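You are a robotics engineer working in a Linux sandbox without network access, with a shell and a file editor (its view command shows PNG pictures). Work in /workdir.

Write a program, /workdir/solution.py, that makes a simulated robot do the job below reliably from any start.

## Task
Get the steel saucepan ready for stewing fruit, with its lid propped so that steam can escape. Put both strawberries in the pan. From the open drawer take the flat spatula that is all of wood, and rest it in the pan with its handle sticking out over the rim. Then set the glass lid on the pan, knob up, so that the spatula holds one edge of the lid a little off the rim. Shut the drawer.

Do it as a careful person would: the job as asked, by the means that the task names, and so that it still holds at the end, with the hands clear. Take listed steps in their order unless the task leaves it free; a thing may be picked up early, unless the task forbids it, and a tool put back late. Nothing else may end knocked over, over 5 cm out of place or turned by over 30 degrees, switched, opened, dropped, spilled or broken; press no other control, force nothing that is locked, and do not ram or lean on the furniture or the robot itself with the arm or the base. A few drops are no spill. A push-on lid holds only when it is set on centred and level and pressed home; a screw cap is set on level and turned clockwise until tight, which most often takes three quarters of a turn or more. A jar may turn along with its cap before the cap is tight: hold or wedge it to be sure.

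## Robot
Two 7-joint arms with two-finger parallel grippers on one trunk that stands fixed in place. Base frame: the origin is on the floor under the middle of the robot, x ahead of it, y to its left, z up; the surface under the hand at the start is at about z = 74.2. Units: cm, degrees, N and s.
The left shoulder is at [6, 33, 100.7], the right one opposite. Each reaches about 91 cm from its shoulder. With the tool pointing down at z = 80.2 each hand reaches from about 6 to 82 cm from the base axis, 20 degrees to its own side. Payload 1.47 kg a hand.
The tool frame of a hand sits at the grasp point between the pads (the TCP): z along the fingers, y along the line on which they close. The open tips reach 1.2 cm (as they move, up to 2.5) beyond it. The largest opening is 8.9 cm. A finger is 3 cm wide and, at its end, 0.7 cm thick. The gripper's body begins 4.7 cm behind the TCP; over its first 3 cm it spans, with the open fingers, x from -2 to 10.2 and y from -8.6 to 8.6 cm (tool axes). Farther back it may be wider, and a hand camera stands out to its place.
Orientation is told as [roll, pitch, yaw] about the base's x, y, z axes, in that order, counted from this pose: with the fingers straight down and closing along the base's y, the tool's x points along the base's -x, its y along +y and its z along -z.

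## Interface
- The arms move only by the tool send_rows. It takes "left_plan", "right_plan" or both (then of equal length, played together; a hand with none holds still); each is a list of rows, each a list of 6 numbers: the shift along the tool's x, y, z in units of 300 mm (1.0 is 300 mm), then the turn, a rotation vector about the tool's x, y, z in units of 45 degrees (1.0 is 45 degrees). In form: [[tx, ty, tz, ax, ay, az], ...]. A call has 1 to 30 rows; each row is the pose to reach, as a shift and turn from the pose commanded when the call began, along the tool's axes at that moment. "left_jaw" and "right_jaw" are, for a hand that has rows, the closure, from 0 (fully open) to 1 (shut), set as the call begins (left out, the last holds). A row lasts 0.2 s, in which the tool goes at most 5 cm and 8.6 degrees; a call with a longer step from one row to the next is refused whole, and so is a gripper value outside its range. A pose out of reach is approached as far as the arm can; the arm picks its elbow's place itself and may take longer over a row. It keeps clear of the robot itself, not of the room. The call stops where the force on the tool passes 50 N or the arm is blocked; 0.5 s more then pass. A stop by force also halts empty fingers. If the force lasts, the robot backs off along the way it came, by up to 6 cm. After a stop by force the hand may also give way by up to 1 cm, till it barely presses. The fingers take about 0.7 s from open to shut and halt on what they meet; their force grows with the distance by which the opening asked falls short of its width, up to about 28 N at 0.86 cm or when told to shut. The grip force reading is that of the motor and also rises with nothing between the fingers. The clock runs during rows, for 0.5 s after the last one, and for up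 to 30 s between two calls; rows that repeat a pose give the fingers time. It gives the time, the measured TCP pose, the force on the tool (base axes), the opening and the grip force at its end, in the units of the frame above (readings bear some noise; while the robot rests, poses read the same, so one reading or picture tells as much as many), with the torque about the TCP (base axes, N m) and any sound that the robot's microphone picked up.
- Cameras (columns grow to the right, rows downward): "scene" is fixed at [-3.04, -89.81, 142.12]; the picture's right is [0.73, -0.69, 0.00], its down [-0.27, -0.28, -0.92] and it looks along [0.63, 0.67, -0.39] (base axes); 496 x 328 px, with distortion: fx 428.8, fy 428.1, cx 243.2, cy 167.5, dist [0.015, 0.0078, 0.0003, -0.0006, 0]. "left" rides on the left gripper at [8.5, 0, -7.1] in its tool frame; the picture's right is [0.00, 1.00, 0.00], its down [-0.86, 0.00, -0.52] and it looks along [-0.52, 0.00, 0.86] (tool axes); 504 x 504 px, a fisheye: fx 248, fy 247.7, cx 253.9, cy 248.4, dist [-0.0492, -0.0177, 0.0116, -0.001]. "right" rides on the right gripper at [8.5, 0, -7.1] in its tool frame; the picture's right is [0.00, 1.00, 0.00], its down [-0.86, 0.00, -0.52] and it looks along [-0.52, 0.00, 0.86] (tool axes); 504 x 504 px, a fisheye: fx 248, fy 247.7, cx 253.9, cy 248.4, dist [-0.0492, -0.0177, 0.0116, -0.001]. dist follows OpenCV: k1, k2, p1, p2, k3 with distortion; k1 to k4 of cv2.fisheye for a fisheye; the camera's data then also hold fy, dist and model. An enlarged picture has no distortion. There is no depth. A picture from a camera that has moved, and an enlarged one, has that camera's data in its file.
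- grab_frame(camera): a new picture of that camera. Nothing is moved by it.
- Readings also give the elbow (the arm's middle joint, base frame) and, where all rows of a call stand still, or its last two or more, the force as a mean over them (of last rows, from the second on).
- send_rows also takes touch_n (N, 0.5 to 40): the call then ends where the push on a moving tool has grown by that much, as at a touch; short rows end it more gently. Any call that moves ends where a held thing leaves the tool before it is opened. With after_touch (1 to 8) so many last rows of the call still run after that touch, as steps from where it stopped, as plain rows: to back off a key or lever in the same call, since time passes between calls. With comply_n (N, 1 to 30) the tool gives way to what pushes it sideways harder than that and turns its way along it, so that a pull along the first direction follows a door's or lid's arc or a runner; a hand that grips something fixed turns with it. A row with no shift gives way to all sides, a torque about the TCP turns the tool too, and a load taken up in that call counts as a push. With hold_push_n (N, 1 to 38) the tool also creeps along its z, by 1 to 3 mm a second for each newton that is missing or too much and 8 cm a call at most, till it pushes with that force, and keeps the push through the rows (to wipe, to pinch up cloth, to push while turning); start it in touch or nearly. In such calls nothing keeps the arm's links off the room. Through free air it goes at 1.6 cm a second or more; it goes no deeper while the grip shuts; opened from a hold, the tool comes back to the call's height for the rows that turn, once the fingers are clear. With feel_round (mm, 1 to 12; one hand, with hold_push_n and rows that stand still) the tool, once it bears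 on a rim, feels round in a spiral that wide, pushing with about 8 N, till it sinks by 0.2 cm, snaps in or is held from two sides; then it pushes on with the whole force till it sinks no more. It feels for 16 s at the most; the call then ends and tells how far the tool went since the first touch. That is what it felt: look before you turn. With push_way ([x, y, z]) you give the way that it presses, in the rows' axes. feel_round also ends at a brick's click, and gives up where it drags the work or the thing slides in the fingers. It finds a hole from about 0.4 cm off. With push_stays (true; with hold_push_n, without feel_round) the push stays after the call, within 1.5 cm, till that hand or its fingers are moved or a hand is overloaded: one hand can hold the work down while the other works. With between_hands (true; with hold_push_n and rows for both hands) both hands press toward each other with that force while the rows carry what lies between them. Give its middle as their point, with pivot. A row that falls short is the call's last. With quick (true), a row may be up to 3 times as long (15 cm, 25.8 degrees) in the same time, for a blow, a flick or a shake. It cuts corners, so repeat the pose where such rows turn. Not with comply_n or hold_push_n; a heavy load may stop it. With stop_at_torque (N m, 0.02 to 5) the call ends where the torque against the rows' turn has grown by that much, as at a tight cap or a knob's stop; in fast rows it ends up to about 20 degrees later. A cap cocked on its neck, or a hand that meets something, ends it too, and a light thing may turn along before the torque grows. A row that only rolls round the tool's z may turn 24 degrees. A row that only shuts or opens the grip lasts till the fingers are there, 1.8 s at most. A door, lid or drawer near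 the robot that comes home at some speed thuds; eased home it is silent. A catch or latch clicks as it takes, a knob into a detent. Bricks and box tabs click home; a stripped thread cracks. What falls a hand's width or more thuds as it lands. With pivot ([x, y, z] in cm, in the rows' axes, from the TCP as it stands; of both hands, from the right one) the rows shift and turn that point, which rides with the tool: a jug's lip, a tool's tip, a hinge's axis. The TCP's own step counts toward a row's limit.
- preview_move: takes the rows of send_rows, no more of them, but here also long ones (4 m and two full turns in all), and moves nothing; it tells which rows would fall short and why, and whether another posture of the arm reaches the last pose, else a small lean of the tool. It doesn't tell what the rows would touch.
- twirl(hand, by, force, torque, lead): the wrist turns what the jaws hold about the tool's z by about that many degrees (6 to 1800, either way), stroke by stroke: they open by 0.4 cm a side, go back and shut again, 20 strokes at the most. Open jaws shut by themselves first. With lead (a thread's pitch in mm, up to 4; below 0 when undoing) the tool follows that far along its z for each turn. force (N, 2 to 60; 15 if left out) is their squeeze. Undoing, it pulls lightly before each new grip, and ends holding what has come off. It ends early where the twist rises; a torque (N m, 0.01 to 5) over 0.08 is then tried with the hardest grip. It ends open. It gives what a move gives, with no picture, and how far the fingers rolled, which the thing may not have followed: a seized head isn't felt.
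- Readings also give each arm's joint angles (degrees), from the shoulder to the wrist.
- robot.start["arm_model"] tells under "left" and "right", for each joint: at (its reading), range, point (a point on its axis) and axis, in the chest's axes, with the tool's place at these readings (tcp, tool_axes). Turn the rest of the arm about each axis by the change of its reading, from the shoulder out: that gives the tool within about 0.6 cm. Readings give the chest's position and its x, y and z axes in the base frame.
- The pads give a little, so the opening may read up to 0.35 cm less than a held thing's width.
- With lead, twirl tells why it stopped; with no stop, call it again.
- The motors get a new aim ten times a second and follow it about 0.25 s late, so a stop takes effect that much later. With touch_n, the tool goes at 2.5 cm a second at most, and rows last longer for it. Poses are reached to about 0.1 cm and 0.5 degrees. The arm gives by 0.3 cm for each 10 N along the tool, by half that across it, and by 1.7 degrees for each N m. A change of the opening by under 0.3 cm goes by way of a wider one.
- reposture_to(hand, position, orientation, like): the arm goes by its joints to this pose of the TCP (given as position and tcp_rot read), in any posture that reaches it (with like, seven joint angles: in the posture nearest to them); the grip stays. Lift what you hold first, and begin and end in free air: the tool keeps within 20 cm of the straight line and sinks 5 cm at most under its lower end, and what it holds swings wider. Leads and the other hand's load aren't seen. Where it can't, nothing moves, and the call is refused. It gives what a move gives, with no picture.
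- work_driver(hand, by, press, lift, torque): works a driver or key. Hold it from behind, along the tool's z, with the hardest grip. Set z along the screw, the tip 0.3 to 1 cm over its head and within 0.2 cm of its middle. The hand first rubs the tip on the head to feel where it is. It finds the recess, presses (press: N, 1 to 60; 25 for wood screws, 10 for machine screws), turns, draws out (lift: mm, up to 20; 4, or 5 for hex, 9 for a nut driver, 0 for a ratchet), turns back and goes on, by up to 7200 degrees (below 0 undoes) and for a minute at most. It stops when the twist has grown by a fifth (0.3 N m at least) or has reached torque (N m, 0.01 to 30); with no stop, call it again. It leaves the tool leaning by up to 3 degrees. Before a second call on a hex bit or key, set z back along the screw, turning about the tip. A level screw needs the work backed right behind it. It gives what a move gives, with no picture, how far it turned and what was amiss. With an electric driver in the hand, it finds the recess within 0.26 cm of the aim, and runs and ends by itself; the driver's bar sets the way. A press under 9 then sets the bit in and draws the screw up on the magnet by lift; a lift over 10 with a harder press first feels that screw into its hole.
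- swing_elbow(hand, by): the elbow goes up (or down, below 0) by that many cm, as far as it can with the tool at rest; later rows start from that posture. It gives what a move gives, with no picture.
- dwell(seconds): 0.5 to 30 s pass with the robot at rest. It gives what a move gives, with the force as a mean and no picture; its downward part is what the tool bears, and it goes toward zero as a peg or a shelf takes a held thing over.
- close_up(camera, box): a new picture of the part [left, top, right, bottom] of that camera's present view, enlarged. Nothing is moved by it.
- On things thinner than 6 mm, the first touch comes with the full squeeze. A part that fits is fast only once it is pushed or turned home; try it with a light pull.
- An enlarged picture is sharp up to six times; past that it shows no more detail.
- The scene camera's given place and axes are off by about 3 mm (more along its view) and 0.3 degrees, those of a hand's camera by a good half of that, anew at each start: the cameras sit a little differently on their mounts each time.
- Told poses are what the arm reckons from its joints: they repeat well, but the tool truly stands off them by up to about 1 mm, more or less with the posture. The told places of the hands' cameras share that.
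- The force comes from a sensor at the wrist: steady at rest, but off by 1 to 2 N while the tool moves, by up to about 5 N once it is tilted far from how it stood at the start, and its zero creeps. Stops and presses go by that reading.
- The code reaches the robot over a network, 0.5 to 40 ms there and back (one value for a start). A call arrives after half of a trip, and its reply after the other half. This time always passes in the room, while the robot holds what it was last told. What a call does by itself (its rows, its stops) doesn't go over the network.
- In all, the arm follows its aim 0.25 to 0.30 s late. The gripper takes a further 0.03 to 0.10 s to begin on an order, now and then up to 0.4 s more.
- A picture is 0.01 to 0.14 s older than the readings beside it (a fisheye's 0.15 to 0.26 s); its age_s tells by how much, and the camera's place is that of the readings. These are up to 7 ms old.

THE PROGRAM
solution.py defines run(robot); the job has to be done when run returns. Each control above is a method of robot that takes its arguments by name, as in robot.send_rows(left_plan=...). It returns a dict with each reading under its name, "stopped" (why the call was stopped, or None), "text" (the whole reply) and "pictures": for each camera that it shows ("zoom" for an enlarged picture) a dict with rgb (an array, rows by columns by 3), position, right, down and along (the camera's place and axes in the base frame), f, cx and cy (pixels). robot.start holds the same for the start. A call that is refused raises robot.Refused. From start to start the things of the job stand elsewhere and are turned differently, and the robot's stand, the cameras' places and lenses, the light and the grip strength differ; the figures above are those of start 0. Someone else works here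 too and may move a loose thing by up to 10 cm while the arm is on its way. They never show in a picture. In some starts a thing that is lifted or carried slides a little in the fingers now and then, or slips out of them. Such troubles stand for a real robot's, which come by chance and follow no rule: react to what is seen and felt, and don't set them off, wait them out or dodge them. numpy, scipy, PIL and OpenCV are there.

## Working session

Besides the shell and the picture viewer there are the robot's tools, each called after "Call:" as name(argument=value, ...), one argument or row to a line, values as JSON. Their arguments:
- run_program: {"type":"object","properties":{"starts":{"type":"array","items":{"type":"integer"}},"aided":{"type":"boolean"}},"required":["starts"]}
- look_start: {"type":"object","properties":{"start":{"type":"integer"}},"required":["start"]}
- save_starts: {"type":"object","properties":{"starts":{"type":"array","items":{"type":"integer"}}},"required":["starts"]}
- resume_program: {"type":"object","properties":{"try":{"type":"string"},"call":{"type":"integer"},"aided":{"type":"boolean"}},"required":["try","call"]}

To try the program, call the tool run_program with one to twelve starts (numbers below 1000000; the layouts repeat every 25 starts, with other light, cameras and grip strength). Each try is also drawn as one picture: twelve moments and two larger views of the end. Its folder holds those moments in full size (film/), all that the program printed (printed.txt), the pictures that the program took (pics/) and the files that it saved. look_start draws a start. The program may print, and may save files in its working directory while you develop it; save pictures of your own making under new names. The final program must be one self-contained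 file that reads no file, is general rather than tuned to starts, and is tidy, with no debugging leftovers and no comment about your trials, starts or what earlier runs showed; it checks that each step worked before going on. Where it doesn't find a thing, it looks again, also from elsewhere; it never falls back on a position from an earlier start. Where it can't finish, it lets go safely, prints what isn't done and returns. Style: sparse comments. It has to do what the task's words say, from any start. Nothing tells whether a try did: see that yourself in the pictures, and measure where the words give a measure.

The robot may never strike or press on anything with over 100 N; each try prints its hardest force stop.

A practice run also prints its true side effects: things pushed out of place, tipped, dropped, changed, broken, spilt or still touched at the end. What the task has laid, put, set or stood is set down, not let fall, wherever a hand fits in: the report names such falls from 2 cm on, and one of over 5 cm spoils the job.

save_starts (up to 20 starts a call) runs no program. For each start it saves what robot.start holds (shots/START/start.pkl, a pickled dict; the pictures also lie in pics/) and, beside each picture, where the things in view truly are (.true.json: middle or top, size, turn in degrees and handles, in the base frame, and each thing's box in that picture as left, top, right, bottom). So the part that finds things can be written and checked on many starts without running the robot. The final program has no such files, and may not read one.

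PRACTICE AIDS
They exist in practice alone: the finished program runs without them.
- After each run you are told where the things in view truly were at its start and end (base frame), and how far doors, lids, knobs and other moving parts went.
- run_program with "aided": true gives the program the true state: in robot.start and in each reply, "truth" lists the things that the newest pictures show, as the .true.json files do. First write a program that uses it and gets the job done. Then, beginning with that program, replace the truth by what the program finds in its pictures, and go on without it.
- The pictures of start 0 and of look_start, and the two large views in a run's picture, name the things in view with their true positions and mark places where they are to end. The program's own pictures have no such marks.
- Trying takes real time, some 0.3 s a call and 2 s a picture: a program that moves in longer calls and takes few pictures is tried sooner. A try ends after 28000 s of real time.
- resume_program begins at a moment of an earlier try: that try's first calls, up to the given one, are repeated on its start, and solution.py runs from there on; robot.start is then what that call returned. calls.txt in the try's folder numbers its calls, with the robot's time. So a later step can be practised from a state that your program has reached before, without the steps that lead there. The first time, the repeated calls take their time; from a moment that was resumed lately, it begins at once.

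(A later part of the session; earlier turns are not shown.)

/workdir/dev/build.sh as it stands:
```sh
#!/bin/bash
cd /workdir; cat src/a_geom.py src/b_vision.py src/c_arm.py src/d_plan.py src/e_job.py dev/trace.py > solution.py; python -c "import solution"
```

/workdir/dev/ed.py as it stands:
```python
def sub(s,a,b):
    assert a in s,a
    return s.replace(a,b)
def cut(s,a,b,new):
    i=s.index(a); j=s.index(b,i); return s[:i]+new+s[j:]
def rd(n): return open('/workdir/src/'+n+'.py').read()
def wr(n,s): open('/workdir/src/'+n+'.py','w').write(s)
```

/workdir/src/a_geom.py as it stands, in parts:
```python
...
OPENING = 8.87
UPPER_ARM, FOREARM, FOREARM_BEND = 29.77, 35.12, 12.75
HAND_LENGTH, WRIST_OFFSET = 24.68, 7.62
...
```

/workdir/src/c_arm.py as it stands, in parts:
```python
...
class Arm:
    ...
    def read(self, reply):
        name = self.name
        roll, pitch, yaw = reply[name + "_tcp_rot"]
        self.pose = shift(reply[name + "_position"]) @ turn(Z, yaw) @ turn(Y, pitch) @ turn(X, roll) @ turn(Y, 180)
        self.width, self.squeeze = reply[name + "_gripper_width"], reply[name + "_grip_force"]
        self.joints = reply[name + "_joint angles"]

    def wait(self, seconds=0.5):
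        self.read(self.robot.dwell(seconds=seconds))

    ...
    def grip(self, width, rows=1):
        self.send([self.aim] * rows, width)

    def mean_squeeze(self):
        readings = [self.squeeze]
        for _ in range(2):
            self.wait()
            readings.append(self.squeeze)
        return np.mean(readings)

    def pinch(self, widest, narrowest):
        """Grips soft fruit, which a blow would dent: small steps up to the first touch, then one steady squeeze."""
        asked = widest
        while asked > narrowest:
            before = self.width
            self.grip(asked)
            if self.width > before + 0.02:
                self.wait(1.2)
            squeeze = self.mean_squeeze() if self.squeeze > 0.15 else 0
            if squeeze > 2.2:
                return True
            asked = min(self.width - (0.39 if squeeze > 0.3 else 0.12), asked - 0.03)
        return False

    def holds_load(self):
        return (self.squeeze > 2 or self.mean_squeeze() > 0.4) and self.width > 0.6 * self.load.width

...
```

```bash
cd /workdir; cat src/b_vision.py; cat dev/ed.py dev/tr.sh dev/pr.sh dev/pin.py
```

```text
# ---------------------------------------------------------------- sight

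LIGHTER, MORE_RED_LIGHT = np.array([(0, 1, 0), (1, 0, 0)], float)
REDDER, YELLOWER, WARMER = np.array([(1, -1, 0), (0, 1, -1), (1, 0, -1)], float)
WOODIER = YELLOWER / 0.08


class View:
    """A hand camera's picture as the logarithms of its colours, NaN where it shows nothing of use."""

    def __init__(self, picture, hand):
        self.place = np.array(picture["position"], float)
        self.axes = np.array([picture["right"], picture["down"], picture["along"]], float)
        self.focal, self.centre = vec(picture["f"], picture["fy"]), vec(picture["cx"], picture["cy"])
        self.lens = np.append(picture["dist"][::-1], 1)
        self.colour = np.log(cv2.GaussianBlur(np.float32(picture["rgb"]), (0, 0), 0.8) + 8)

        flat = (vec(*np.indices(self.colour.shape[:2])[::-1]) - self.centre) / self.focal
        angles = np.linspace(0, 1.6, 200)
        angle = np.interp(norm(flat), self.bend(angles), angles)[..., None]
        self.rays = np.concatenate([unit(flat) * np.sin(angle), np.cos(angle)], axis=-1) @ self.axes

        hidden = np.uint8(norm(flat * self.focal) > 0.48 * len(flat))
        for part in hand:
            cv2.fillConvexPoly(hidden, cv2.convexHull(np.int32(self.project(part))), 1)
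        self.colour[hidden > 0] = np.nan
        self.redness, self.yellowness = (np.nan_to_num(tint - np.nanmedian(tint))
                                         for tint in (self.colour @ REDDER, self.colour @ YELLOWER))

    def bend(self, angle):
        return angle * np.polyval(self.lens, angle ** 2)

    def project(self, points):
        local = (points - self.place) @ self.axes.T
        aside = np.hypot(local[..., 0], local[..., 1]) + 1e-9
        scale = self.bend(np.minimum(np.arctan2(aside, local[..., 2]), 1.6)) / aside
        return local[..., :2] * scale[..., None] * self.focal + self.centre

    def meet(self, height, rays=None):
        """Where the rays, by default those of all pixels, pass through a height below the camera."""
        rays = self.rays if rays is None else rays
        return self.place + rays * min(height - self.place[2], 0) / np.minimum(rays[..., 2:], -1e-3)

    def sample(self, points):
        pixels = np.float32(self.project(points)).reshape(len(points), -1, 2)
        found = cv2.remap(self.colour, pixels, None, cv2.INTER_LINEAR, borderValue=(np.nan,) * 3)
        return found.reshape(points.shape)

    def without(self, mask):
        view = copy(self)
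        view.colour = np.where(ndimage.binary_dilation(mask, iterations=3)[..., None], np.float32("nan"), self.colour)
        return view


class Outline:
    """A thing's look: pairs of points of which the first outdoes the second in some shade of colour."""

    def __init__(self, *groups):
        self.pairs = np.vstack([np.stack([more, less], axis=1) for more, less, _ in groups])
        self.shades = np.vstack([np.tile(shade, (len(more), 1)) for more, _, shade in groups])

    def match(self, views, poses, least_seen=0.6):
        """From -1 to 1 for each pose; about 0 where the thing is not, and less where little of it is in view."""
        scores = []
        for first in range(0, len(poses), 500):
            points = apply(poses[first:first + 500], self.pairs.reshape(-1, 3))
            colours = [view.sample(points) for view in views]
            steps = np.hstack([dot(colour[:, ::2] - colour[:, 1::2], self.shades) for colour in colours])
            seen = np.maximum(np.isfinite(steps).sum(axis=1), least_seen * len(self.pairs))
            scores.append(np.nansum(self.agreement(steps), axis=1) / seen)
        return np.concatenate(scores)

    @staticmethod
    def agreement(steps):
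        return steps / (1 + abs(steps))

    def best(self, views, poses, least_seen=0.6):
        scores = self.match(views, poses, least_seen)
        return poses[scores.argmax()], scores.max()

    def refine(self, views, pose_from, spread, least_seen=0.6):
        """Best of the poses that pose_from makes of values around zero, by the cross-entropy method."""
        random = np.random.default_rng(0)
        mean, scatter = np.zeros(len(spread)), np.diag(np.square(spread))
        for _ in range(4 + 2 * len(spread)):
            values = random.multivariate_normal(mean, scatter, 50 * len(spread))
            order = np.argsort(0.005 * norm(values / spread) - self.match(views, pose_from(*values.T), least_seen))
            best = values[order[:len(order) // 8]]
            mean, scatter = best.mean(axis=0), 0.2 * scatter + 0.8 * np.cov(best.T)
        return self.best(views, pose_from(*mean[:, None]), least_seen)


def step_across(points, toward, shade):
    return points + toward, points - toward, shade


def ring_step(radius, height, reach, shade, count=48):
    return ring(radius + reach, height, count), ring(radius - reach, height, count), shade


def level_grid(near, reach, step):
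    steps = np.arange(-reach, reach + step / 2, step)
    return shift(vec(*grid(near[0] + steps, near[1] + steps), COUNTER_TOP))


def counter_grid(room, step):
    return shift(vec(*grid(room.edge + np.arange(3, 42, step), np.arange(-72, 72, step)), COUNTER_TOP))


def find_counter_edge(views):
    x, y = np.arange(35, 80, 0.1)[:, None], np.arange(-75, 76, 1.5)
    steps = []
    for view in views:
        over_it = x < view.place[0]
        skyline = vec(x + 0.45 * over_it, y, np.where(over_it, COUNTER_TOP, COUNTER_UNDERSIDE))
        steps.append((view.sample(skyline + 0.3 * X) - view.sample(skyline - 0.3 * X)) @ LIGHTER / 0.15)
    steps = np.hstack(steps)
    scores = np.nansum(Outline.agreement(steps), axis=1) / np.maximum(np.isfinite(steps).sum(axis=1), 2 * len(y))
    DBG.append(scores.max())
    return x[scores.argmax(), 0] if scores.max() > 0.25 else None


def find_drawer(views, edge):
    """x of the open drawer's front and y of that front's right end, or None."""
    x, y = np.arange(edge - 16, edge - 2, 1.0), np.arange(6, DRAWER_WIDTH - 5, 2.0)
    walls = Outline(*[step_across(vec(x, middle + side * 0.6, DRAWER_WALL_TOP), -0.3 * side * Y, (LIGHTER - REDDER) / 0.2)
                      for middle in (3.5, DRAWER_WIDTH - 3.5) for side in (-1, 1)])
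    board = Outline(step_across(vec(0, y, DRAWER_FRONT_TOP), 0.3 * X, REDDER / 0.1),
                    (vec(2.7, y, DRAWER_WALL_TOP), vec(1.0, y, DRAWER_FRONT_TOP), -REDDER / 0.1))
    at_end, walls_score = walls.best(views, shift(vec(0, np.arange(-70, -5, 0.1), 0)))
    corner, board_score = board.best(views, shift(vec(np.arange(edge - 45, edge - 15, 0.1), 0, 0)) @ at_end, 1.5)
    DBG.extend([walls_score, board_score])
    return tuple(corner[:2, 3]) if min(walls_score, board_score) > 0.15 else None


def find_round_thing(views, spots, rough, fine):
    """Best upright pose at or near one of the spots, and how well the rough and the fine outline match there."""
    scores, found = rough.match(views, spots, min(1.5, 0.6 * len(views))), []
    for _ in range(3):
        spot, rough_score = spots[scores.argmax()], scores.max()
        if rough_score > -1:
            pose, score = fine.best(views, level_grid(place_of(spot), 1.2, 0.1))
            found.append((pose, rough_score, score))
            scores[norm(place_of(spots - spot)) < 6] = -1
    DBG.extend(v for f in found for v in f[1:])
    return max(found, key=lambda match: match[1] + 2 * match[2])


def find_pan(views, spots):
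    """Middle of the pan's foot, at or near one of the spots, or None."""
    rim = RIM_TOP - COUNTER_TOP - 0.1
    rough = Outline(ring_step(PAN_OUTER, rim, 0.6, MORE_RED_LIGHT / 0.25, 24),
                    (ring(1.5, rim, 12), ring(7.6, rim, 12), LIGHTER / 0.2),
                    *[(ring(10, rim, 12), ring(radius, rim, 12), WARMER / 0.1) for radius in (3, 7)])
    fine = Outline(ring_step(PAN_OUTER - 0.12, rim, 0.25, (MORE_RED_LIGHT + WARMER) / 0.5, 72))
    pose, rough_score, score = find_round_thing(without_bright_colours(views), spots, rough, fine)
    return place_of(pose) if rough_score + 3 * score > 0.85 else None


def pan_looks_the_same(before, now, pan):
    rim = [pan + ring(PAN_OUTER + side * 0.5, RIM_TOP - COUNTER_TOP, 72) for side in (1, -1)]
    a, b = (np.nan_to_num(Outline.agreement((view.sample(rim[0]) - view.sample(rim[1])) / 0.3)) for view in (before, now))
    DBG.append(np.sum(a * b) / np.sqrt(np.sum(a * a) * np.sum(b * b)))
    return np.sum(a * b) > 0.55 * np.sqrt(np.sum(a * a) * np.sum(b * b))


def find_pan_handle(views, pan):
    along = np.arange(11.5, PAN_HANDLE_END - 0.5, 0.5)
    middle = vec(along, 0, np.interp(along, (10, PAN_HANDLE_END), (7.8, 9.2)))
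    bar = Outline(*[(middle + side * 1.8 * Y, middle + side * 0.4 * Y, (WARMER + 0.3 * LIGHTER) / 0.2) for side in (-1, 1)])
    pose, score = bar.best(views, shift(pan) @ turn(Z, np.arange(0, 360, 1.0)))
    DBG.append(score)
    return azimuth_of(pose[:3, 0]) if score > 0.3 else None


def knob_step(reach, count):
    return ring_step(KNOB_RADIUS, KNOB_HEIGHT, reach, MORE_RED_LIGHT / 0.6, count)


def lid_outline(reach, count):
    """The knob is dark, and the steel band is greyer than what lies outside it."""
    return Outline(knob_step(reach, 2 * count // 3),
                   ring_step(LID_RADIUS, LID_BAND_HEIGHT, reach, (WARMER + 0.6 * MORE_RED_LIGHT) / 0.35, count))


def find_flat_lid(views, spots):
    """Pose of the lid where it lies knob up on the counter, at or near one of the spots, or None."""
    pose, rough_score, score = find_round_thing(views, spots, lid_outline(0.5, 24), lid_outline(0.16, 60))
    return pose if rough_score + 2 * score > 0.72 else None


def find_raised_lid(views, expected):
    """Pose of the lid, in whatever tilt, near where it is expected, or None. It takes two views."""
    knob, pose = shift(KNOB_HEIGHT * Z), expected

    def changed(x, y, z, roll, pitch):
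        return pose @ knob @ shift(vec(x, y, z)) @ turn(X, roll) @ turn(Y, pitch) @ inverse(knob)

    for reach, spread in ((0.5, (0.7, 0.7, 0.5, 4, 4)), (0.25, (0.25, 0.25, 0.25, 2, 2))):
        pose, score = lid_outline(reach, 60).refine(views, changed, spread, 1.3)
    _, knob_score = Outline(knob_step(0.3, 32)).best(views, pose[None], 1.3)
    DBG.extend([score, knob_score])
    return pose if min(score, knob_score) > 0.19 else None


def find_stray_lid(views, near):
    """Pose of the lid however it has come to lie, as long as its knob shows, or None."""
    knob = shift(KNOB_HEIGHT * Z)
    spots = (level_grid(near, 18, 0.8)[:, None] @ shift(vec(0, 0, np.arange(-1, 13)))).reshape(-1, 4, 4)
    azimuth, tilt = grid(np.arange(0, 360, 15), np.arange(2, 66, 5))
    tilts = knob @ turn(heading(azimuth), tilt) @ inverse(knob)
    likely = spots[np.argsort(-Outline(knob_step(0.6, 12)).match(views, spots, len(views)))[:120]]
    pose, _ = lid_outline(0.6, 24).best(views, (likely[:, None] @ tilts).reshape(-1, 4, 4), len(views))
    return find_raised_lid(views, pose)


def spatula_edge(along, side, reach):
    half = np.interp(along, *SPATULA_OUTLINE)
    return step_across(vec(along, side * half, 0), reach * unit(vec(np.gradient(half, along), -side, 0)), WOODIER)


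def spatula_outline(reach, sides=(-1, 1)):
    along = np.concatenate([np.arange(0.7, 8, 0.7), np.arange(8.5, SPATULA_LENGTH, 1.0)])
    return Outline(*[spatula_edge(along, side, reach) for side in sides],
                   step_across(vec(0, np.linspace(-1.5, 1.5, 5), 0), 1.5 * reach * X, WOODIER),
                   step_across(vec(SPATULA_LENGTH, np.linspace(-0.3, 0.3, 5), 0), -1.5 * reach * X, WOODIER))


def without_bright_colours(views):
    return [view.without((view.redness > 0.45) | (view.yellowness > 0.65)) for view in views]


def on_surface(view, room, height):
    """The view cut down to the counter's top or the drawer's inside, whichever is at that height."""
    top, sill, wall = (view.meet(z) for z in (COUNTER_TOP, COUNTER_UNDERSIDE, DRAWER_WALL_TOP))
    if height == COUNTER_TOP:
        return view.without(top[..., 0] < room.edge + 0.5)
    return view.without((np.maximum(top, sill)[..., 0] > room.edge) | (wall[..., 0] > room.edge + 4)
                        | (sill[..., 0] < room.front + FRONT_THICKNESS)
                        | (abs(wall[..., 1] - room.end - DRAWER_WIDTH / 2) > DRAWER_WIDTH / 2 - 4))


def wooden_lines(views, near, level):
    """Poses, with x along the line, of whatever looks like a wooden shaft."""
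    cell = 0.3
    x, y = (middle + np.arange(-28, 28, cell) for middle in near[:2])
    layers = np.float32([view.sample(vec(x[:, None], y, level)) @ WOODIER for view in views])
    seen = np.maximum(np.isfinite(layers).sum(axis=0), 1)
    lines = [(0, 0, 0, 0)]
    for azimuth in np.arange(0, 180, 3.0):
        across = np.rint(heading(azimuth + 90)[:2] * 1.15 / cell).astype(int)
        ridge = layers - np.maximum(np.roll(layers, across, (1, 2)), np.roll(layers, -across, (1, 2)))
        stroke = np.zeros((41, 41))
        stroke[tuple(np.int32(20.5 + np.arange(-20, 21)[:, None] * heading(azimuth)[:2]).T)] = 1
        strength = cv2.filter2D(np.nansum(Outline.agreement(ridge), axis=0) / seen, -1, stroke / stroke.sum())
        peaks = np.argwhere((strength == cv2.dilate(strength, np.ones((15, 15)))) & (strength > 0.15))
        lines += [(strength[i, j], x[i], y[j], azimuth) for i, j in peaks]
    _, x, y, azimuth = np.transpose(sorted(lines)[-40:])
    return shift(vec(x, y, level)) @ turn(Z, azimuth)


def spatulas_along(lines):
    flip, along = grid((0, 180), np.arange(9, 28, 0.75))
    return (lines[:, None] @ turn(Z, flip) @ shift(vec(-along, 0, 0))).reshape(-1, 4, 4)


def fit_spatula(views, pose, least_seen, freedoms=3):
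    """Best pose near the given one and its score; three freedoms keep it in its own plane, five do not."""
    def changed(along, beside, angle, above=0.0, slope=0.0):
        return pose @ shift(vec(20 + along, beside, above)) @ turn(Z, angle) @ turn(Y, slope) @ shift(-20 * X)

    for reach, spread in ((0.5, (0.8, 0.3, 1.5, 0.6, 3)), (0.25, (0.3, 0.1, 0.5, 0.2, 1))):
        pose, _ = spatula_outline(reach).refine(views, changed, spread[:freedoms], least_seen)
    return spatula_outline(0.5).best(views, pose[None], least_seen)


def find_flat_spatula(views, room, near, height):
    """Pose of the spatula where it lies in the drawer or on the counter, or None."""
    views = [on_surface(view, room, height) for view in without_bright_colours(views)]
    guesses = spatulas_along(wooden_lines(views, near, height + SHAFT_RADIUS))
    pose, score = fit_spatula(views, spatula_outline(0.5).best(views, guesses, 0.5)[0], 0.5)
    DBG.append(score)
    return pose if score > 0.4 else None


def find_stray_spatula(views, near, height):
    """Pose of the spatula however it has come to lie, up to a hand's length above that height, or None."""
    views, camera = without_bright_colours(views), views[0].place
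    lines = wooden_lines(views[:1], near, height + 5)[:, None]
    level, swing = grid(height + np.arange(0.5, 15, 0.8), np.arange(-48, 49, 4))
    sight, flat = place_of(lines) - camera, lines[..., :3, 0]
    along = cos(swing)[:, None] * flat + sin(swing)[:, None] * unit(sight - dot(sight, flat)[..., None] * flat)
    shafts = (shift(camera + sight * (level[:, None] - camera[2]) / sight[..., 2:]).reshape(-1, 4, 4)
              @ turn(Z, azimuth_of(along).ravel()) @ turn(Y, -np.degrees(np.arcsin(along[..., 2])).ravel()))
    edges = [Outline(spatula_edge(np.arange(10, 23, 2), side, 0.5)) for side in (-1, 1)]
    scores = np.min([edge.match(views, shafts @ shift(-16 * X), len(views)) for edge in edges], axis=0)
    guesses = spatulas_along(shafts[np.argsort(-scores)[:300]])
    scores = np.min([spatula_outline(0.5, [side]).match(views, guesses, len(views)) for side in (-1, 1)], axis=0)
    scores -= abs(ends_of(guesses)[..., 2].min(axis=1) - height - 5) > 7
    pose, score = fit_spatula(views, guesses[scores.argmax()], 0.8 * len(views), freedoms=5)
    DBG.append(score)
    return pose if score > 0.35 else None


def find_spatula_again(view, room, expected):
    """Its pose close to the expected one, or None if it is gone or has been slid along its own length."""
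    views = without_bright_colours([view])
    if lies_flat(expected):
        views = [on_surface(views[0], room, surface_under(expected))]
    pose, score = fit_spatula(views, expected, 0.25)
    along, beside, angle = grid(np.arange(-11, 11.1, 0.5), (-0.3, 0, 0.3), (-2, 0, 2))
    slid = pose @ shift(vec(15 + along, beside, 0)) @ turn(Z, angle) @ shift(-15 * X)
    _, slid_score = spatula_outline(0.5).best(views, slid[abs(along) > 2], 0.5)
    DBG.extend([score, slid_score])
    return pose if score > max(0.35, slid_score - 0.07) else None


def find_resting_spatula(views, pan):
    """Pose of the spatula with its blade in the pan and its shaft on the rim, or None."""
    views, outline = without_bright_colours(views), spatula_outline(0.45)
    guesses = vec(*grid(np.arange(0, 360, 3), (4, 6, 7.5), np.arange(-15, 16, 5), (0, 2.5)))
    guess = guesses[outline.match(views, resting_spatula(pan, *guesses.T)).argmax()]
    pose, score = outline.refine(views, lambda *change: resting_spatula(pan, *(guess[:, None] + change)), (2, 0.8, 3, 1))
    DBG.append(score)
    return pose if score > 0.3 else None


def find_grip(views, outline, tool, grip):
    """The tool's pose in the frame of a held thing that may have slid or turned between the pads."""
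    pads = shift(1.5 * Z)
    before = outline.match(views, (tool @ inverse(grip))[None])[0]
    pose, score = outline.refine(views, lambda x, z, angle: tool @ pads @ shift(vec(x, 0, z)) @ turn(Y, angle)
                                 @ inverse(grip @ pads), (1.0, 0.4, 6))
    DBG.extend([before, score])
    return inverse(pose) @ tool if score > max(0.25, before + 0.08) else grip


def find_berries(view, room):
    """Middle of each strawberry on the counter or in the pan, and the azimuth in which its tip points."""
    height = COUNTER_TOP + BERRY_RADIUS
    mirrored = 0.22 * (norm((view.meet(RIM_TOP) - room.pan)[..., :2]) < PAN_OUTER)
    red = ndimage.binary_opening(view.redness > 0.5 + mirrored, iterations=2)
    red = ndimage.binary_fill_holes(ndimage.binary_dilation(red, iterations=8, mask=view.redness > 0.37 + mirrored))
    darkness = np.nanmedian(view.colour[..., 0]) - view.colour[..., 0] + np.clip(-2 * view.redness - 0.2, 0, 0.4)
    leaves = view.rays[ndimage.binary_closing(ndimage.binary_opening(red | (darkness > 0.8)), iterations=2) & ~red]
    labels, _ = ndimage.label(ndimage.binary_closing(red, iterations=3))
    found = []
    for label in np.flatnonzero(np.bincount(labels[labels > 0]) > 12):
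        rays = view.rays[labels == label]
        distance = norm(view.meet(height, rays.mean(axis=0)) - view.place)
        spreads, axes = np.linalg.eigh(np.cov(rays.T * distance))
        lengthwise = (rays - rays.mean(axis=0)) @ axes[:, 2]
        touching_pair = spreads[2] > 1.25 ** 2
        for flesh in (rays[lengthwise < 0], rays[lengthwise >= 0]) if touching_pair else (rays,):
            area = len(flesh) * (distance / view.focal[0]) ** 2
            if not 2.5 < area < 15 or spreads[2] > 2.4 ** 2:
                continue
            ray = np.vstack([flesh, leaves[norm(leaves - flesh.mean(axis=0)) * distance < 2.2]]).mean(axis=0)
            middle = view.meet(height, ray)
            tip = unit((norm(flesh - ray) * distance) ** 12 @ (flesh - ray))
            if room.edge < view.meet(COUNTER_TOP, ray)[0] and middle[0] < room.edge + 42:
                found.append((middle, azimuth_of(view.meet(height, ray + tip / distance) - middle)))
                DBG.append(area)
    return found


def find_all_berries(views, room):
    """The strawberries that most views agree on, each as the nearest view has it."""
    sightings = [(middle, view) for view in views for middle, _ in find_berries(view, room)]
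    berries = []
    for middle, view in sorted(sightings, key=lambda sighting: norm(sighting[0] - sighting[1].place)):
        same = [berry for berry in berries if norm(berry[0] - middle) < 3 and view not in berry[1]]
        if same:
            min(same, key=lambda berry: norm(berry[0] - middle))[1].append(view)
        else:
            berries.append((middle, [view]))
    return [middle for middle, _ in sorted(berries, key=lambda berry: -len(berry[1]))[:BERRY_COUNT]]


class Clutter:
    """Map of the counter: it is bare where two views agree on its pattern."""

    CELL = 0.4

    def __init__(self, views, room):
        self.corner = vec(room.edge - 15, -90)
        x, y = (start + np.arange(0, size, self.CELL) for start, size in zip(self.corner, (65, 180)))
        patterns = []
        for view in views:
            light = ndimage.gaussian_filter(view.sample(vec(x[:, None], y, COUNTER_TOP))[..., 2], 1.0, truncate=2)
            seen, light = np.isfinite(light) & (x[:, None] > room.edge + 1), np.nan_to_num(light)
            background = ndimage.gaussian_filter(light * seen, 3) / (ndimage.gaussian_filter(1.0 * seen, 3) + 1e-6)
            patterns.append(np.clip(light - background, -0.15, 0.15) * seen)
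        around = partial(ndimage.gaussian_filter, sigma=1.6 / self.CELL)
        agreement = 0
        for a, other in combinations(patterns, 2):
            nudged = [np.roll(other, cells, (0, 1)) for cells in product(range(-2, 3), repeat=2)]
            for b in other, max(nudged, key=lambda b: np.sum((a * b)[x < room.edge + 25])):
                agreement = np.maximum(agreement, around(a * b) / np.sqrt(around(a * a) * around(b * b) + 1e-9))
        taken = ndimage.binary_opening((agreement < 0.55) & (x[:, None] > room.edge + 1), iterations=3)
        self.distance = ndimage.distance_transform_edt(~taken) * self.CELL

    def at(self, points):
        cells = np.moveaxis((points[..., :2] - self.corner) / self.CELL, -1, 0)
        return ndimage.map_coordinates(self.distance, cells, order=0)


DBG = []


def sub(s,a,b):
    assert a in s,a
    return s.replace(a,b)
def cut(s,a,b,new):
    i=s.index(a); j=s.index(b,i); return s[:i]+new+s[j:]
def rd(n): return open('/workdir/src/'+n+'.py').read()
def wr(n,s): open('/workdir/src/'+n+'.py','w').write(s)
#!/bin/bash
# usage: tr.sh run first last  (compact)
awk -v a=$2 -v b=$3 '/^[0-9]/{n=$1} n>=a&&n<=b' runs/$1/trace.txt | grep -v 'mean_squeeze\|round_thing\|grab_frame' | grep -v 'pinch/grip.* 0\.[012] j' | sed -E 's/ j \[[^]]*\]//; s/; the commanded pose.*//; s/stopped in row ([0-9]+) \((left|right) hand\):/STOP\1/; s/the force on the tool changed by as much as was asked/touch/; s/the held thing left the tool/left-tool/; s/, /,/g; s/^ +/  /; s#/travel/move#/T#; s#/look_at##; s#(t[0-9]+) [^ ]*/([^ /]*/[^ /]*) #\1 \2 #; s/(\.[0-9])[0-9],/\1,/g; s/(\.[0-9])[0-9]\]/\1]/g; s/\] \[(-?[0-9]+)\.[0-9],(-?[0-9]+)\.[0-9],(-?[0-9]+)\.[0-9]\] F/] \1,\2,\3 F/; s/F \[-?[01]\.[0-9],-?[01]\.[0-9],-?[01]\.[0-9]\] //; s/strawberry/sb/; s/wooden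 spatula5.7/spat/; s/saucepan lid18.0/lid/' | cut -c1-${4:-190}
#!/bin/bash
for d in /workdir/runs/$1; do awk -v r=$(basename $d) '/^[0-9]/{n=$1} /PRINT/&&!/Done/{print r,n,$0}' $d/trace.txt; done
import re,sys
d='runs/'+sys.argv[1]
T={int(l.split()[0]):float(l.split()[1]) for l in open(d+'/calls.txt')}
o=[]
for l in open(d+'/trace.txt'):
    m=re.match(r'(\d+) t\d+ (\S+) ([lr]) .* w (\S+) (\S+) j',l)
    if m and ('pinch/grip' in m[2] or 'berry' in m[2] and float(m[5])>1 or 'berry_down/let_go' in m[2]): n=int(m[1]); o.append('%d %s %s %.1fs w%s f%s'%(n,m[2].split('/')[-2][:5],m[3],T[n]-T[n-1],m[4],m[5])+('\n' if 'let_go' in m[2] else ''))
print(' | '.join(o))
```

```bash
cd /workdir; awk '/^[0-9]/{n=$1} n>=76&&n<=102' runs/036_start39/trace.txt | sed -E 's/ j \[[^]]*\]//' | cut -c1-260; sed -n 76,102p runs/036_start39/calls.txt
```

```text
76 t105 put_berries_in/move_berry/take_berry/pinch/grip l [78.34, 39.81, 94.01] [0.1, 19.8, 147.5] F [0.2, 0.2, 0.1] w 4.0 0.0
77 t106 put_berries_in/move_berry/take_berry/pinch/grip l [78.34, 39.8, 94.01] [0.1, 19.8, 147.5] F [0.1, 0.3, 0.1] w 3.84 0.0
78 t107 put_berries_in/move_berry/take_berry/pinch/grip l [78.34, 39.8, 94.01] [0.1, 19.8, 147.5] F [0.0, 0.2, 0.0] w 3.75 0.0
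79 t108 put_berries_in/move_berry/take_berry/pinch/grip l [78.34, 39.8, 94.01] [0.1, 19.8, 147.5] F [0.0, 0.1, -0.1] w 3.63 0.0
80 t110 put_berries_in/move_berry/take_berry/pinch/grip l [78.34, 39.8, 94.01] [0.1, 19.8, 147.5] F [0.1, 0.3, -0.1] w 3.56 0.0
81 t111 put_berries_in/move_berry/take_berry/pinch/grip l [78.34, 39.8, 94.0] [0.1, 19.8, 147.5] F [-0.1, 0.2, -0.2] w 3.47 0.1
82 t112 put_berries_in/move_berry/take_berry/pinch/grip l [78.34, 39.79, 94.0] [0.1, 19.8, 147.5] F [0.0, 0.3, -0.1] w 3.35 0.0
        TRUE strawberry3.4 [78.4, 39.9, 92.6] -45.0 1
83 t113 put_berries_in/move_berry/take_berry/pinch/grip l [78.34, 39.79, 94.0] [0.1, 19.8, 147.5] F [0.1, 0.2, -0.2] w 3.29 0.4
84 t114 put_berries_in/move_berry/take_berry/pinch/mean_squeeze/wait r [40.01, -45.94, 118.01] [0.2, 10.0, 159.9] F [0.5, -0.7, 0.1] w 0.47 0.1
85 t115 put_berries_in/move_berry/take_berry/pinch/mean_squeeze/wait r [40.01, -45.94, 118.01] [0.2, 10.0, 159.9] F [0.6, -0.7, 0.0] w 0.47 0.0
86 t117 put_berries_in/move_berry/take_berry/pinch/grip l [78.33, 39.79, 94.01] [0.1, 19.8, 147.5] F [-0.1, 0.2, -0.1] w 3.19 0.1 stopped in row 1 (left hand): the held thing left the tool; the commanded pose is now the measured one
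87 t118 put_berries_in/move_berry/take_berry/pinch/grip/wait r [40.01, -45.94, 118.01] [0.2, 10.0, 159.9] F [0.2, -0.8, -0.1] w 0.47 0.2
88 t119 put_berries_in/move_berry/take_berry/pinch/mean_squeeze/wait r [40.01, -45.94, 118.01] [0.2, 10.0, 159.9] F [0.3, -0.8, 0.0] w 0.47 0.1
89 t120 put_berries_in/move_berry/take_berry/pinch/mean_squeeze/wait r [40.01, -45.94, 118.01] [0.2, 10.0, 159.9] F [0.1, -0.9, 0.0] w 0.47 0.1
90 t121 put_berries_in/move_berry/take_berry/pinch/grip l [78.34, 39.79, 94.01] [0.1, 19.8, 147.5] F [0.1, 0.3, -0.2] w 3.25 0.1
91 t122 put_berries_in/move_berry/take_berry/pinch/grip l [78.33, 39.78, 94.02] [0.1, 19.8, 147.5] F [0.1, 0.2, -0.1] w 3.07 0.3 stopped in row 1 (left hand): the held thing left the tool; the commanded pose is now the measured one
92 t123 put_berries_in/move_berry/take_berry/pinch/grip/wait r [40.01, -45.94, 118.01] [0.2, 10.0, 159.9] F [0.1, -0.7, 0.1] w 0.47 0.1
93 t125 put_berries_in/move_berry/take_berry/pinch/grip l [78.33, 39.77, 94.03] [0.1, 19.8, 147.5] F [0.1, 0.3, -0.1] w 2.94 0.5 stopped in row 1 (left hand): the held thing left the tool; the commanded pose is now the measured one
94 t126 put_berries_in/move_berry/take_berry/pinch/grip/wait r [40.01, -45.94, 118.01] [0.2, 10.0, 159.9] F [0.2, -0.6, 0.1] w 0.47 0.0
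95 t127 put_berries_in/move_berry/take_berry/pinch/mean_squeeze/wait r [40.01, -45.94, 118.01] [0.2, 10.0, 159.9] F [0.2, -0.4, 0.0] w 0.47 0.1
96 t128 put_berries_in/move_berry/take_berry/pinch/mean_squeeze/wait r [40.01, -45.94, 118.01] [0.2, 10.0, 159.9] F [0.2, -0.7, 0.0] w 0.47 0.2
97 t130 put_berries_in/move_berry/take_berry/pinch/grip l [78.33, 39.77, 94.04] [0.1, 19.8, 147.5] F [0.1, 0.1, -0.1] w 2.79 6.7
98 t131 put_berries_in/move_berry/take_berry/pinch/mean_squeeze/wait r [40.01, -45.94, 118.01] [0.2, 10.0, 159.9] F [0.2, -0.7, 0.1] w 0.47 0.1
99 t132 put_berries_in/move_berry/take_berry/pinch/mean_squeeze/wait r [40.01, -45.94, 118.01] [0.2, 10.0, 159.9] F [0.1, -0.8, -0.1] w 0.47 0.0
100 t133 put_berries_in/move_berry/take_berry/back_off/move l [77.36, 40.42, 97.88] [0.1, 19.9, 147.5] F [0.0, 0.2, 0.1] w 2.79 6.8
        TRUE strawberry3.4 [77.4, 40.6, 96.4] -45.0 0
102 t140 put_berries_in/move_berry/travel/move l [65.9, -11.87, 105.25] [0.1, 35.2, 99.4] F [-0.5, -0.2, 0.2] w 2.79 6.4
        TRUE strawberry3.4 [66.1, -12.2, 103.8] -93.0 15
76 104.6 s send_rows
77 105.8 s send_rows
78 107.1 s send_rows
79 108.3 s send_rows
80 109.6 s send_rows
81 110.8 s send_rows
82 112.1 s send_rows
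83 113.3 s send_rows
84 114.4 s dwell
85 115.4 s dwell
86 116.9 s send_rows
87 117.9 s dwell
88 119.0 s dwell
89 120.0 s dwell
90 120.7 s send_rows
91 122.4 s send_rows
92 123.4 s dwell
93 125.3 s send_rows
94 126.3 s dwell
95 127.4 s dwell
96 128.4 s dwell
97 129.9 s send_rows
98 130.9 s dwell
99 131.9 s dwell
100 133.2 s send_rows
101 134.3 s preview_move
102 140.0 s send_rows
```

```bash
cd /workdir; for d in $(ls runs | grep '^036'); do echo $d; python dev/pin.py $d | sed -E 's/[0-9]+ pinch [lr] [0-9.]+s w[0-9.]+ f0\.[012] \| //g'; done; ls runs | tail -30
```

```text
036_start34
38 pinch r 1.3s w4.16 f0.3 | 48 pinch r 1.4s w3.31 f0.3 | 51 pinch r 0.8s w3.15 f3.8 | 52 mean_ r 1.0s w3.15 f3.4 | 53 mean_ r 1.0s w3.15 f4.2 | 54 back_ r 1.2s w3.15 f3.8 | 56 trave r 4.7s w3.15 f4.1 | 60 trave r 0.8s w3.15 f4.1 | 63 set_b r 4.1s w3.15 f4.1 | 64 set_b r 2.1s w3.15 f4.3 | 65 let_g r 1.4s w4.0 f0.0
 | 93 pinch l 1.4s w3.31 f0.3 | 96 pinch l 1.0s w3.2 f3.9 | 99 back_ l 1.2s w3.2 f4.0 | 101 trave l 2.4s w3.2 f4.5 | 102 set_b l 3.2s w3.2 f3.6 | 103 set_b l 2.3s w3.2 f4.0 | 104 let_g l 1.4s w4.0 f0.1
 | 135 pinch r 1.1s w3.2 f4.8 | 136 mean_ r 1.0s w3.2 f5.0 | 137 mean_ r 1.0s w3.2 f5.1 | 138 back_ r 1.2s w3.2 f5.4 | 140 trave r 3.4s w3.2 f4.3 | 143 set_b r 4.3s w3.2 f4.5 | 144 set_b r 2.0s w3.2 f4.5 | 145 let_g r 1.4s w4.0 f0.0

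036_start35
49 pinch l 1.3s w3.29 f0.3 | 52 pinch l 1.5s w3.24 f1.2 | 55 pinch l 1.0s w3.13 f6.1 | 58 back_ l 1.2s w3.13 f5.8 | 60 trave l 4.8s w3.13 f6.1 | 63 set_b l 4.6s w3.13 f5.3 | 64 set_b l 2.2s w3.13 f6.0 | 65 let_g l 1.3s w3.91 f0.0
 | 95 pinch l 1.5s w3.24 f4.2 | 98 back_ l 1.1s w3.24 f4.4 | 100 trave l 4.8s w3.24 f4.1 | 103 set_b l 4.7s w3.24 f3.9 | 104 set_b l 2.2s w3.24 f4.1 | 105 let_g l 1.4s w4.07 f0.1

036_start38
42 pinch l 1.4s w3.31 f0.6 | 45 pinch l 1.5s w3.15 f6.3 | 48 back_ l 1.1s w3.15 f6.9 | 50 trave l 3.4s w3.15 f6.8 | 51 set_b l 3.2s w3.15 f6.3 | 52 set_b l 1.8s w3.15 f6.8 | 53 let_g l 1.4s w3.95 f0.0
 | 89 pinch r 1.4s w3.27 f0.7 | 90 grip r 1.0s w3.27 f0.6 | 93 pinch r 1.6s w3.15 f7.1 | 94 mean_ r 1.0s w3.15 f6.3 | 95 mean_ r 1.0s w3.15 f7.1 | 96 back_ r 1.2s w3.15 f6.7 | 98 trave r 3.8s w3.15 f6.4 | 102 trave r 0.7s w3.15 f6.9 | 105 set_b r 4.2s w3.15 f6.6 | 106 set_b r 2.0s w3.15 f6.6 | 107 let_g r 1.6s w3.95 f0.1
 | 142 grip r 1.0s w3.95 f0.1 | 145 pinch l 1.6s w3.04 f6.4 | 148 back_ l 1.3s w3.04 f6.9 | 150 trave l 2.9s w3.04 f6.7 | 151 set_b l 3.2s w3.04 f7.4 | 152 set_b l 1.6s w3.04 f6.3 | 153 let_g l 1.7s w3.88 f0.1
 | 189 pinch r 1.3s w3.23 f0.8 | 192 pinch r 1.5s w3.15 f1.0 | 193 grip r 1.0s w3.15 f0.8 | 196 pinch r 1.6s w3.0 f6.7 | 197 mean_ r 1.0s w3.0 f7.5 | 198 mean_ r 1.0s w3.0 f6.8 | 199 back_ r 1.3s w3.0 f6.2 | 201 trave r 3.7s w3.0 f6.6 | 204 set_b r 3.9s w3.0 f6.3 | 205 set_b r 2.0s w3.0 f6.5 | 206 let_g r 1.3s w3.8 f0.2

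036_start39
43 pinch l 1.2s w3.35 f0.9 | 46 pinch l 1.5s w3.19 f4.9 | 49 back_ l 1.1s w3.19 f4.2 | 51 trave l 6.2s w3.16 f4.5 | 54 set_b l 4.6s w3.16 f4.4 | 55 set_b l 2.0s w3.16 f4.4 | 56 let_g l 1.4s w4.0 f0.1
 | 83 pinch l 1.2s w3.29 f0.4 | 87 grip r 1.0s w0.47 f0.2 | 91 pinch l 1.7s w3.07 f0.3 | 92 grip r 1.0s w0.47 f0.1 | 93 pinch l 1.9s w2.94 f0.5 | 94 grip r 1.0s w0.47 f0.0 | 97 pinch l 1.5s w2.79 f6.7 | 100 back_ l 1.3s w2.79 f6.8 | 102 trave l 5.7s w2.79 f6.4 | 105 set_b l 4.4s w2.79 f6.7 | 106 set_b l 1.7s w2.79 f7.3 | 107 let_g l 1.5s w3.63 f0.2

036_start40
49 pinch l 1.5s w3.24 f1.6 | 52 pinch l 0.7s w3.13 f6.3 | 55 back_ l 1.1s w3.13 f6.1 | 57 trave l 4.2s w3.13 f6.1 | 61 trave l 0.7s w3.13 f6.2 | 64 set_b l 4.6s w3.13 f6.9 | 65 set_b l 2.3s w3.13 f6.3 | 66 let_g l 1.3s w3.92 f0.1
 | 101 pinch l 1.3s w3.28 f1.4 | 104 pinch l 0.9s w3.17 f5.8 | 107 back_ l 1.3s w3.17 f6.1 | 109 trave l 4.0s w3.17 f5.8 | 113 trave l 0.7s w3.17 f5.8 | 116 set_b l 4.6s w3.17 f5.6 | 117 set_b l 2.0s w3.17 f5.6 | 118 let_g l 1.4s w4.0 f0.0

036_start41
47 pinch l 1.2s w3.36 f1.3 | 50 pinch l 0.9s w3.21 f5.0 | 53 back_ l 1.1s w3.23 f5.7 | 55 trave l 3.6s w3.21 f5.0 | 58 set_b l 3.4s w3.21 f5.9 | 59 set_b l 1.9s w3.21 f5.6 | 60 let_g l 1.4s w4.05 f0.0
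 | 89 pinch l 1.3s w3.32 f0.5 | 92 pinch l 1.7s w3.16 f6.9 | 95 back_ l 1.1s w3.16 f6.2 | 97 trave l 4.5s w3.16 f7.2 | 100 set_b l 3.4s w3.16 f6.4 | 101 set_b l 1.9s w3.16 f6.5 | 102 let_g l 1.4s w3.96 f0.0

036_start42
42 pinch l 1.2s w3.33 f0.5 | 45 pinch l 1.5s w3.28 f1.4 | 48 pinch l 1.4s w3.16 f6.6 | 51 back_ l 1.1s w3.16 f6.1 | 53 trave l 3.9s w3.16 f7.0 | 57 trave l 0.7s w3.16 f6.3 | 60 set_b l 4.6s w3.16 f6.1 | 61 set_b l 2.1s w3.16 f6.4 | 62 let_g l 1.3s w3.95 f0.0
 | 93 pinch l 1.5s w3.28 f0.3 | 96 pinch l 0.9s w3.11 f7.1 | 99 back_ l 1.1s w3.11 f7.1 | 101 trave l 5.9s w3.08 f4.8 | 105 trave l 0.8s w3.08 f5.6 | 108 set_b l 4.4s w3.08 f5.3 | 109 set_b l 1.9s w3.08 f5.4 | 110 let_g l 1.3s w3.92 f0.0

036_start43
43 pinch l 1.2s w3.47 f2.1 | 47 pinch l 1.4s w3.15 f6.1 | 50 back_ l 1.1s w3.15 f7.0 | 52 trave l 4.5s w3.15 f6.5 | 56 trave l 0.9s w3.15 f7.1 | 59 set_b l 4.5s w3.15 f7.2 | 60 set_b l 2.2s w3.15 f6.4 | 61 let_g l 1.3s w3.96 f0.0
 | 92 pinch l 1.2s w3.29 f0.6 | 95 pinch l 1.4s w3.13 f4.8 | 98 back_ l 1.3s w3.13 f5.0 | 100 trave l 6.5s w3.13 f4.5 | 101 trave l 0.9s w3.13 f4.9 | 104 set_b l 4.6s w3.13 f4.1 | 105 set_b l 1.5s w3.13 f4.5 | 106 let_g l 1.4s w3.96 f0.2

036_start44
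49 pinch l 1.3s w3.25 f1.1 | 52 pinch l 1.4s w3.13 f5.3 | 55 back_ l 1.1s w3.13 f5.0 | 57 trave l 4.2s w3.13 f5.1 | 61 trave l 0.8s w3.13 f5.0 | 64 set_b l 4.6s w3.13 f4.7 | 65 set_b l 2.1s w3.13 f5.0 | 66 let_g l 1.3s w3.96 f0.0
 | 98 pinch l 1.3s w3.32 f0.3 | 101 pinch l 0.9s w3.2 f6.1 | 104 back_ l 1.2s w3.2 f5.8 | 106 trave l 4.5s w3.2 f6.5 | 109 set_b l 4.6s w3.2 f6.3 | 110 set_b l 2.2s w3.2 f6.0 | 111 let_g l 1.3s w4.0 f0.0

036_start46
37 pinch l 0.9s w3.96 f1.5 | 40 pinch l 0.9s w3.6 f1.0 | 43 pinch l 0.9s w3.28 f2.2 | 46 pinch l 0.9s w3.2 f7.0 | 49 back_ l 1.4s w3.17 f5.8 | 51 trave l 2.9s w3.17 f6.4 | 52 set_b l 3.2s w3.17 f6.2 | 53 set_b l 1.5s w3.17 f6.5 | 54 let_g l 1.4s w3.96 f0.2
 | 84 pinch r 1.2s w3.37 f0.4 | 87 pinch r 0.7s w3.37 f0.4 | 90 pinch r 0.9s w3.2 f4.8 | 91 mean_ r 1.1s w3.2 f4.4 | 92 mean_ r 1.0s w3.2 f4.4 | 93 back_ r 1.1s w3.2 f4.6 | 95 trave r 3.5s w3.17 f3.8 | 99 trave r 0.7s w3.17 f4.2 | 102 set_b r 4.6s w3.17 f3.8 | 103 set_b r 2.2s w3.17 f3.4 | 104 let_g r 1.6s w4.0 f0.0
 | 136 grip r 1.0s w4.0 f0.1 | 138 pinch l 0.8s w3.17 f0.5 | 141 pinch l 1.0s w3.04 f5.7 | 144 back_ l 1.3s w3.04 f6.0 | 146 trave l 6.5s w3.01 f4.5 | 147 trave l 0.8s w3.01 f4.7 | 148 squar l 1.7s w3.01 f4.6 | 149 set_b l 3.1s w3.01 f5.0 | 150 set_b l 1.5s w3.01 f5.5 | 151 let_g l 1.4s w3.8 f0.0
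 | 182 pinch r 1.3s w3.2 f0.6 | 185 pinch r 1.0s w3.08 f5.7 | 186 mean_ r 1.0s w3.08 f5.1 | 187 mean_ r 1.0s w3.08 f4.8 | 188 back_ r 1.2s w3.08 f5.3 | 190 trave r 4.2s w3.08 f4.8 | 194 trave r 1.1s w3.08 f5.4 | 198 trave r 1.6s w3.08 f5.2 | 201 set_b r 4.4s w3.08 f5.1 | 202 set_b r 2.3s w3.08 f5.5 | 203 let_g r 1.4s w3.89 f0.1

036_start56
45 pinch l 1.2s w3.33 f0.5 | 48 pinch l 0.9s w3.17 f5.2 | 51 back_ l 1.1s w3.17 f5.3 | 53 trave l 4.6s w3.17 f4.7 | 57 trave l 1.8s w3.17 f5.5 | 60 set_b l 4.0s w3.17 f5.0 | 61 set_b l 1.9s w3.17 f5.0 | 62 let_g l 1.3s w4.0 f0.1
 | 96 pinch l 1.2s w3.33 f0.6 | 99 pinch l 1.0s w3.17 f5.1 | 102 back_ l 1.1s w3.17 f4.9 | 104 trave l 6.5s w3.17 f5.2 | 105 set_b l 3.1s w3.17 f5.1 | 106 set_b l 2.0s w3.17 f4.8 | 107 let_g l 1.5s w4.0 f0.0
 | 137 pinch r 1.3s w3.33 f0.3 | 140 pinch r 0.9s w3.17 f5.0 | 141 mean_ r 1.0s w3.17 f5.5 | 142 mean_ r 1.0s w3.17 f5.1 | 143 back_ r 1.3s w3.17 f5.4 | 145 trave r 3.5s w3.17 f5.2 | 148 set_b r 4.6s w3.17 f5.0 | 149 set_b r 1.7s w3.17 f5.9 | 150 let_g r 1.4s w3.97 f0.2

036_start58
47 pinch l 2.2s w3.27 f1.3 | 50 pinch l 1.0s w3.15 f6.4 | 53 back_ l 1.1s w3.15 f6.2 | 55 trave l 4.2s w3.15 f6.3 | 58 set_b l 4.6s w3.15 f6.1 | 59 set_b l 2.2s w3.15 f6.1 | 60 let_g l 1.4s w3.95 f0.0
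 | 90 pinch l 1.3s w3.31 f0.5 | 93 pinch l 1.0s w3.15 f5.8 | 96 back_ l 1.2s w3.15 f5.9 | 98 trave l 5.2s w3.15 f5.7 | 102 trave l 0.8s w3.15 f6.0 | 105 set_b l 4.7s w3.15 f5.4 | 106 set_b l 2.2s w3.15 f5.5 | 107 let_g l 1.4s w3.99 f0.0

026_start33
026_start36
026_start37
026_start48
027_start31
028_start31
029_start31
030_start31
031_start31
032_start31
033_start31
034_start30
035_start31
036_start34
036_start35
036_start38
036_start39
036_start40
036_start41
036_start42
036_start43
036_start44
036_start46
036_start56
036_start58
037_start39
038_start39
039_start39
040_start39
041_start39
```

```bash
cd /workdir; cat > /tmp/e.py <<'EOF'
exec(open('/workdir/dev/ed.py').read())
s=rd('c_arm')
s=cut(s,'        asked = widest\n','    def holds_load','''        self.grip(widest)
        step = 0.12
        for _ in range(40):
            squeeze = self.mean_squeeze() if self.squeeze > 0.15 else 0
            if squeeze > 2.2 or self.width < narrowest:
                return squeeze > 2.2
            before = self.width
            self.grip(before - (0.45 - 0.03 * squeeze if squeeze > 0.3 else step))
            if self.width > before - 0.02:
                self.wait(1.2)
            step = 0.12 if self.width < before - 0.02 else min(step + 0.03, 0.2)
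        return False

''')
wr('c_arm',s)
s=rd('a_geom')
s=sub(s,'UPPER_ARM, FOREARM, FOREARM_BEND = 29.77, 35.12, 12.75','UPPER_ARM, FOREARM = 29.77, 35.12')
wr('a_geom',s)
EOF
python /tmp/e.py; grep -n FOREARM_BEND src/*; cat > dev/final.sh <<'EOF'
#!/bin/bash
cd /workdir; cat src/a_geom.py src/b_vision.py src/c_arm.py src/d_plan.py src/e_job.py | python -c "
import sys,re
s=sys.stdin.read()
s=s.replace('DBG = []\n\n\n','')
s=''.join(l for l in s.splitlines(True) if 'DBG' not in l)
open('solution.py','w').write(s.rstrip()+'\n')"
python -c "import solution"; python -m pyflakes solution.py 2>/dev/null; awk 'length>120{print FNR": "length}' solution.py; wc -l solution.py
EOF
chmod +x dev/final.sh; dev/final.sh; dev/build.sh
```

```text
421: 122
455: 122
462: 124
610: 121
1000: 122
1039: 121
1673 solution.py
```

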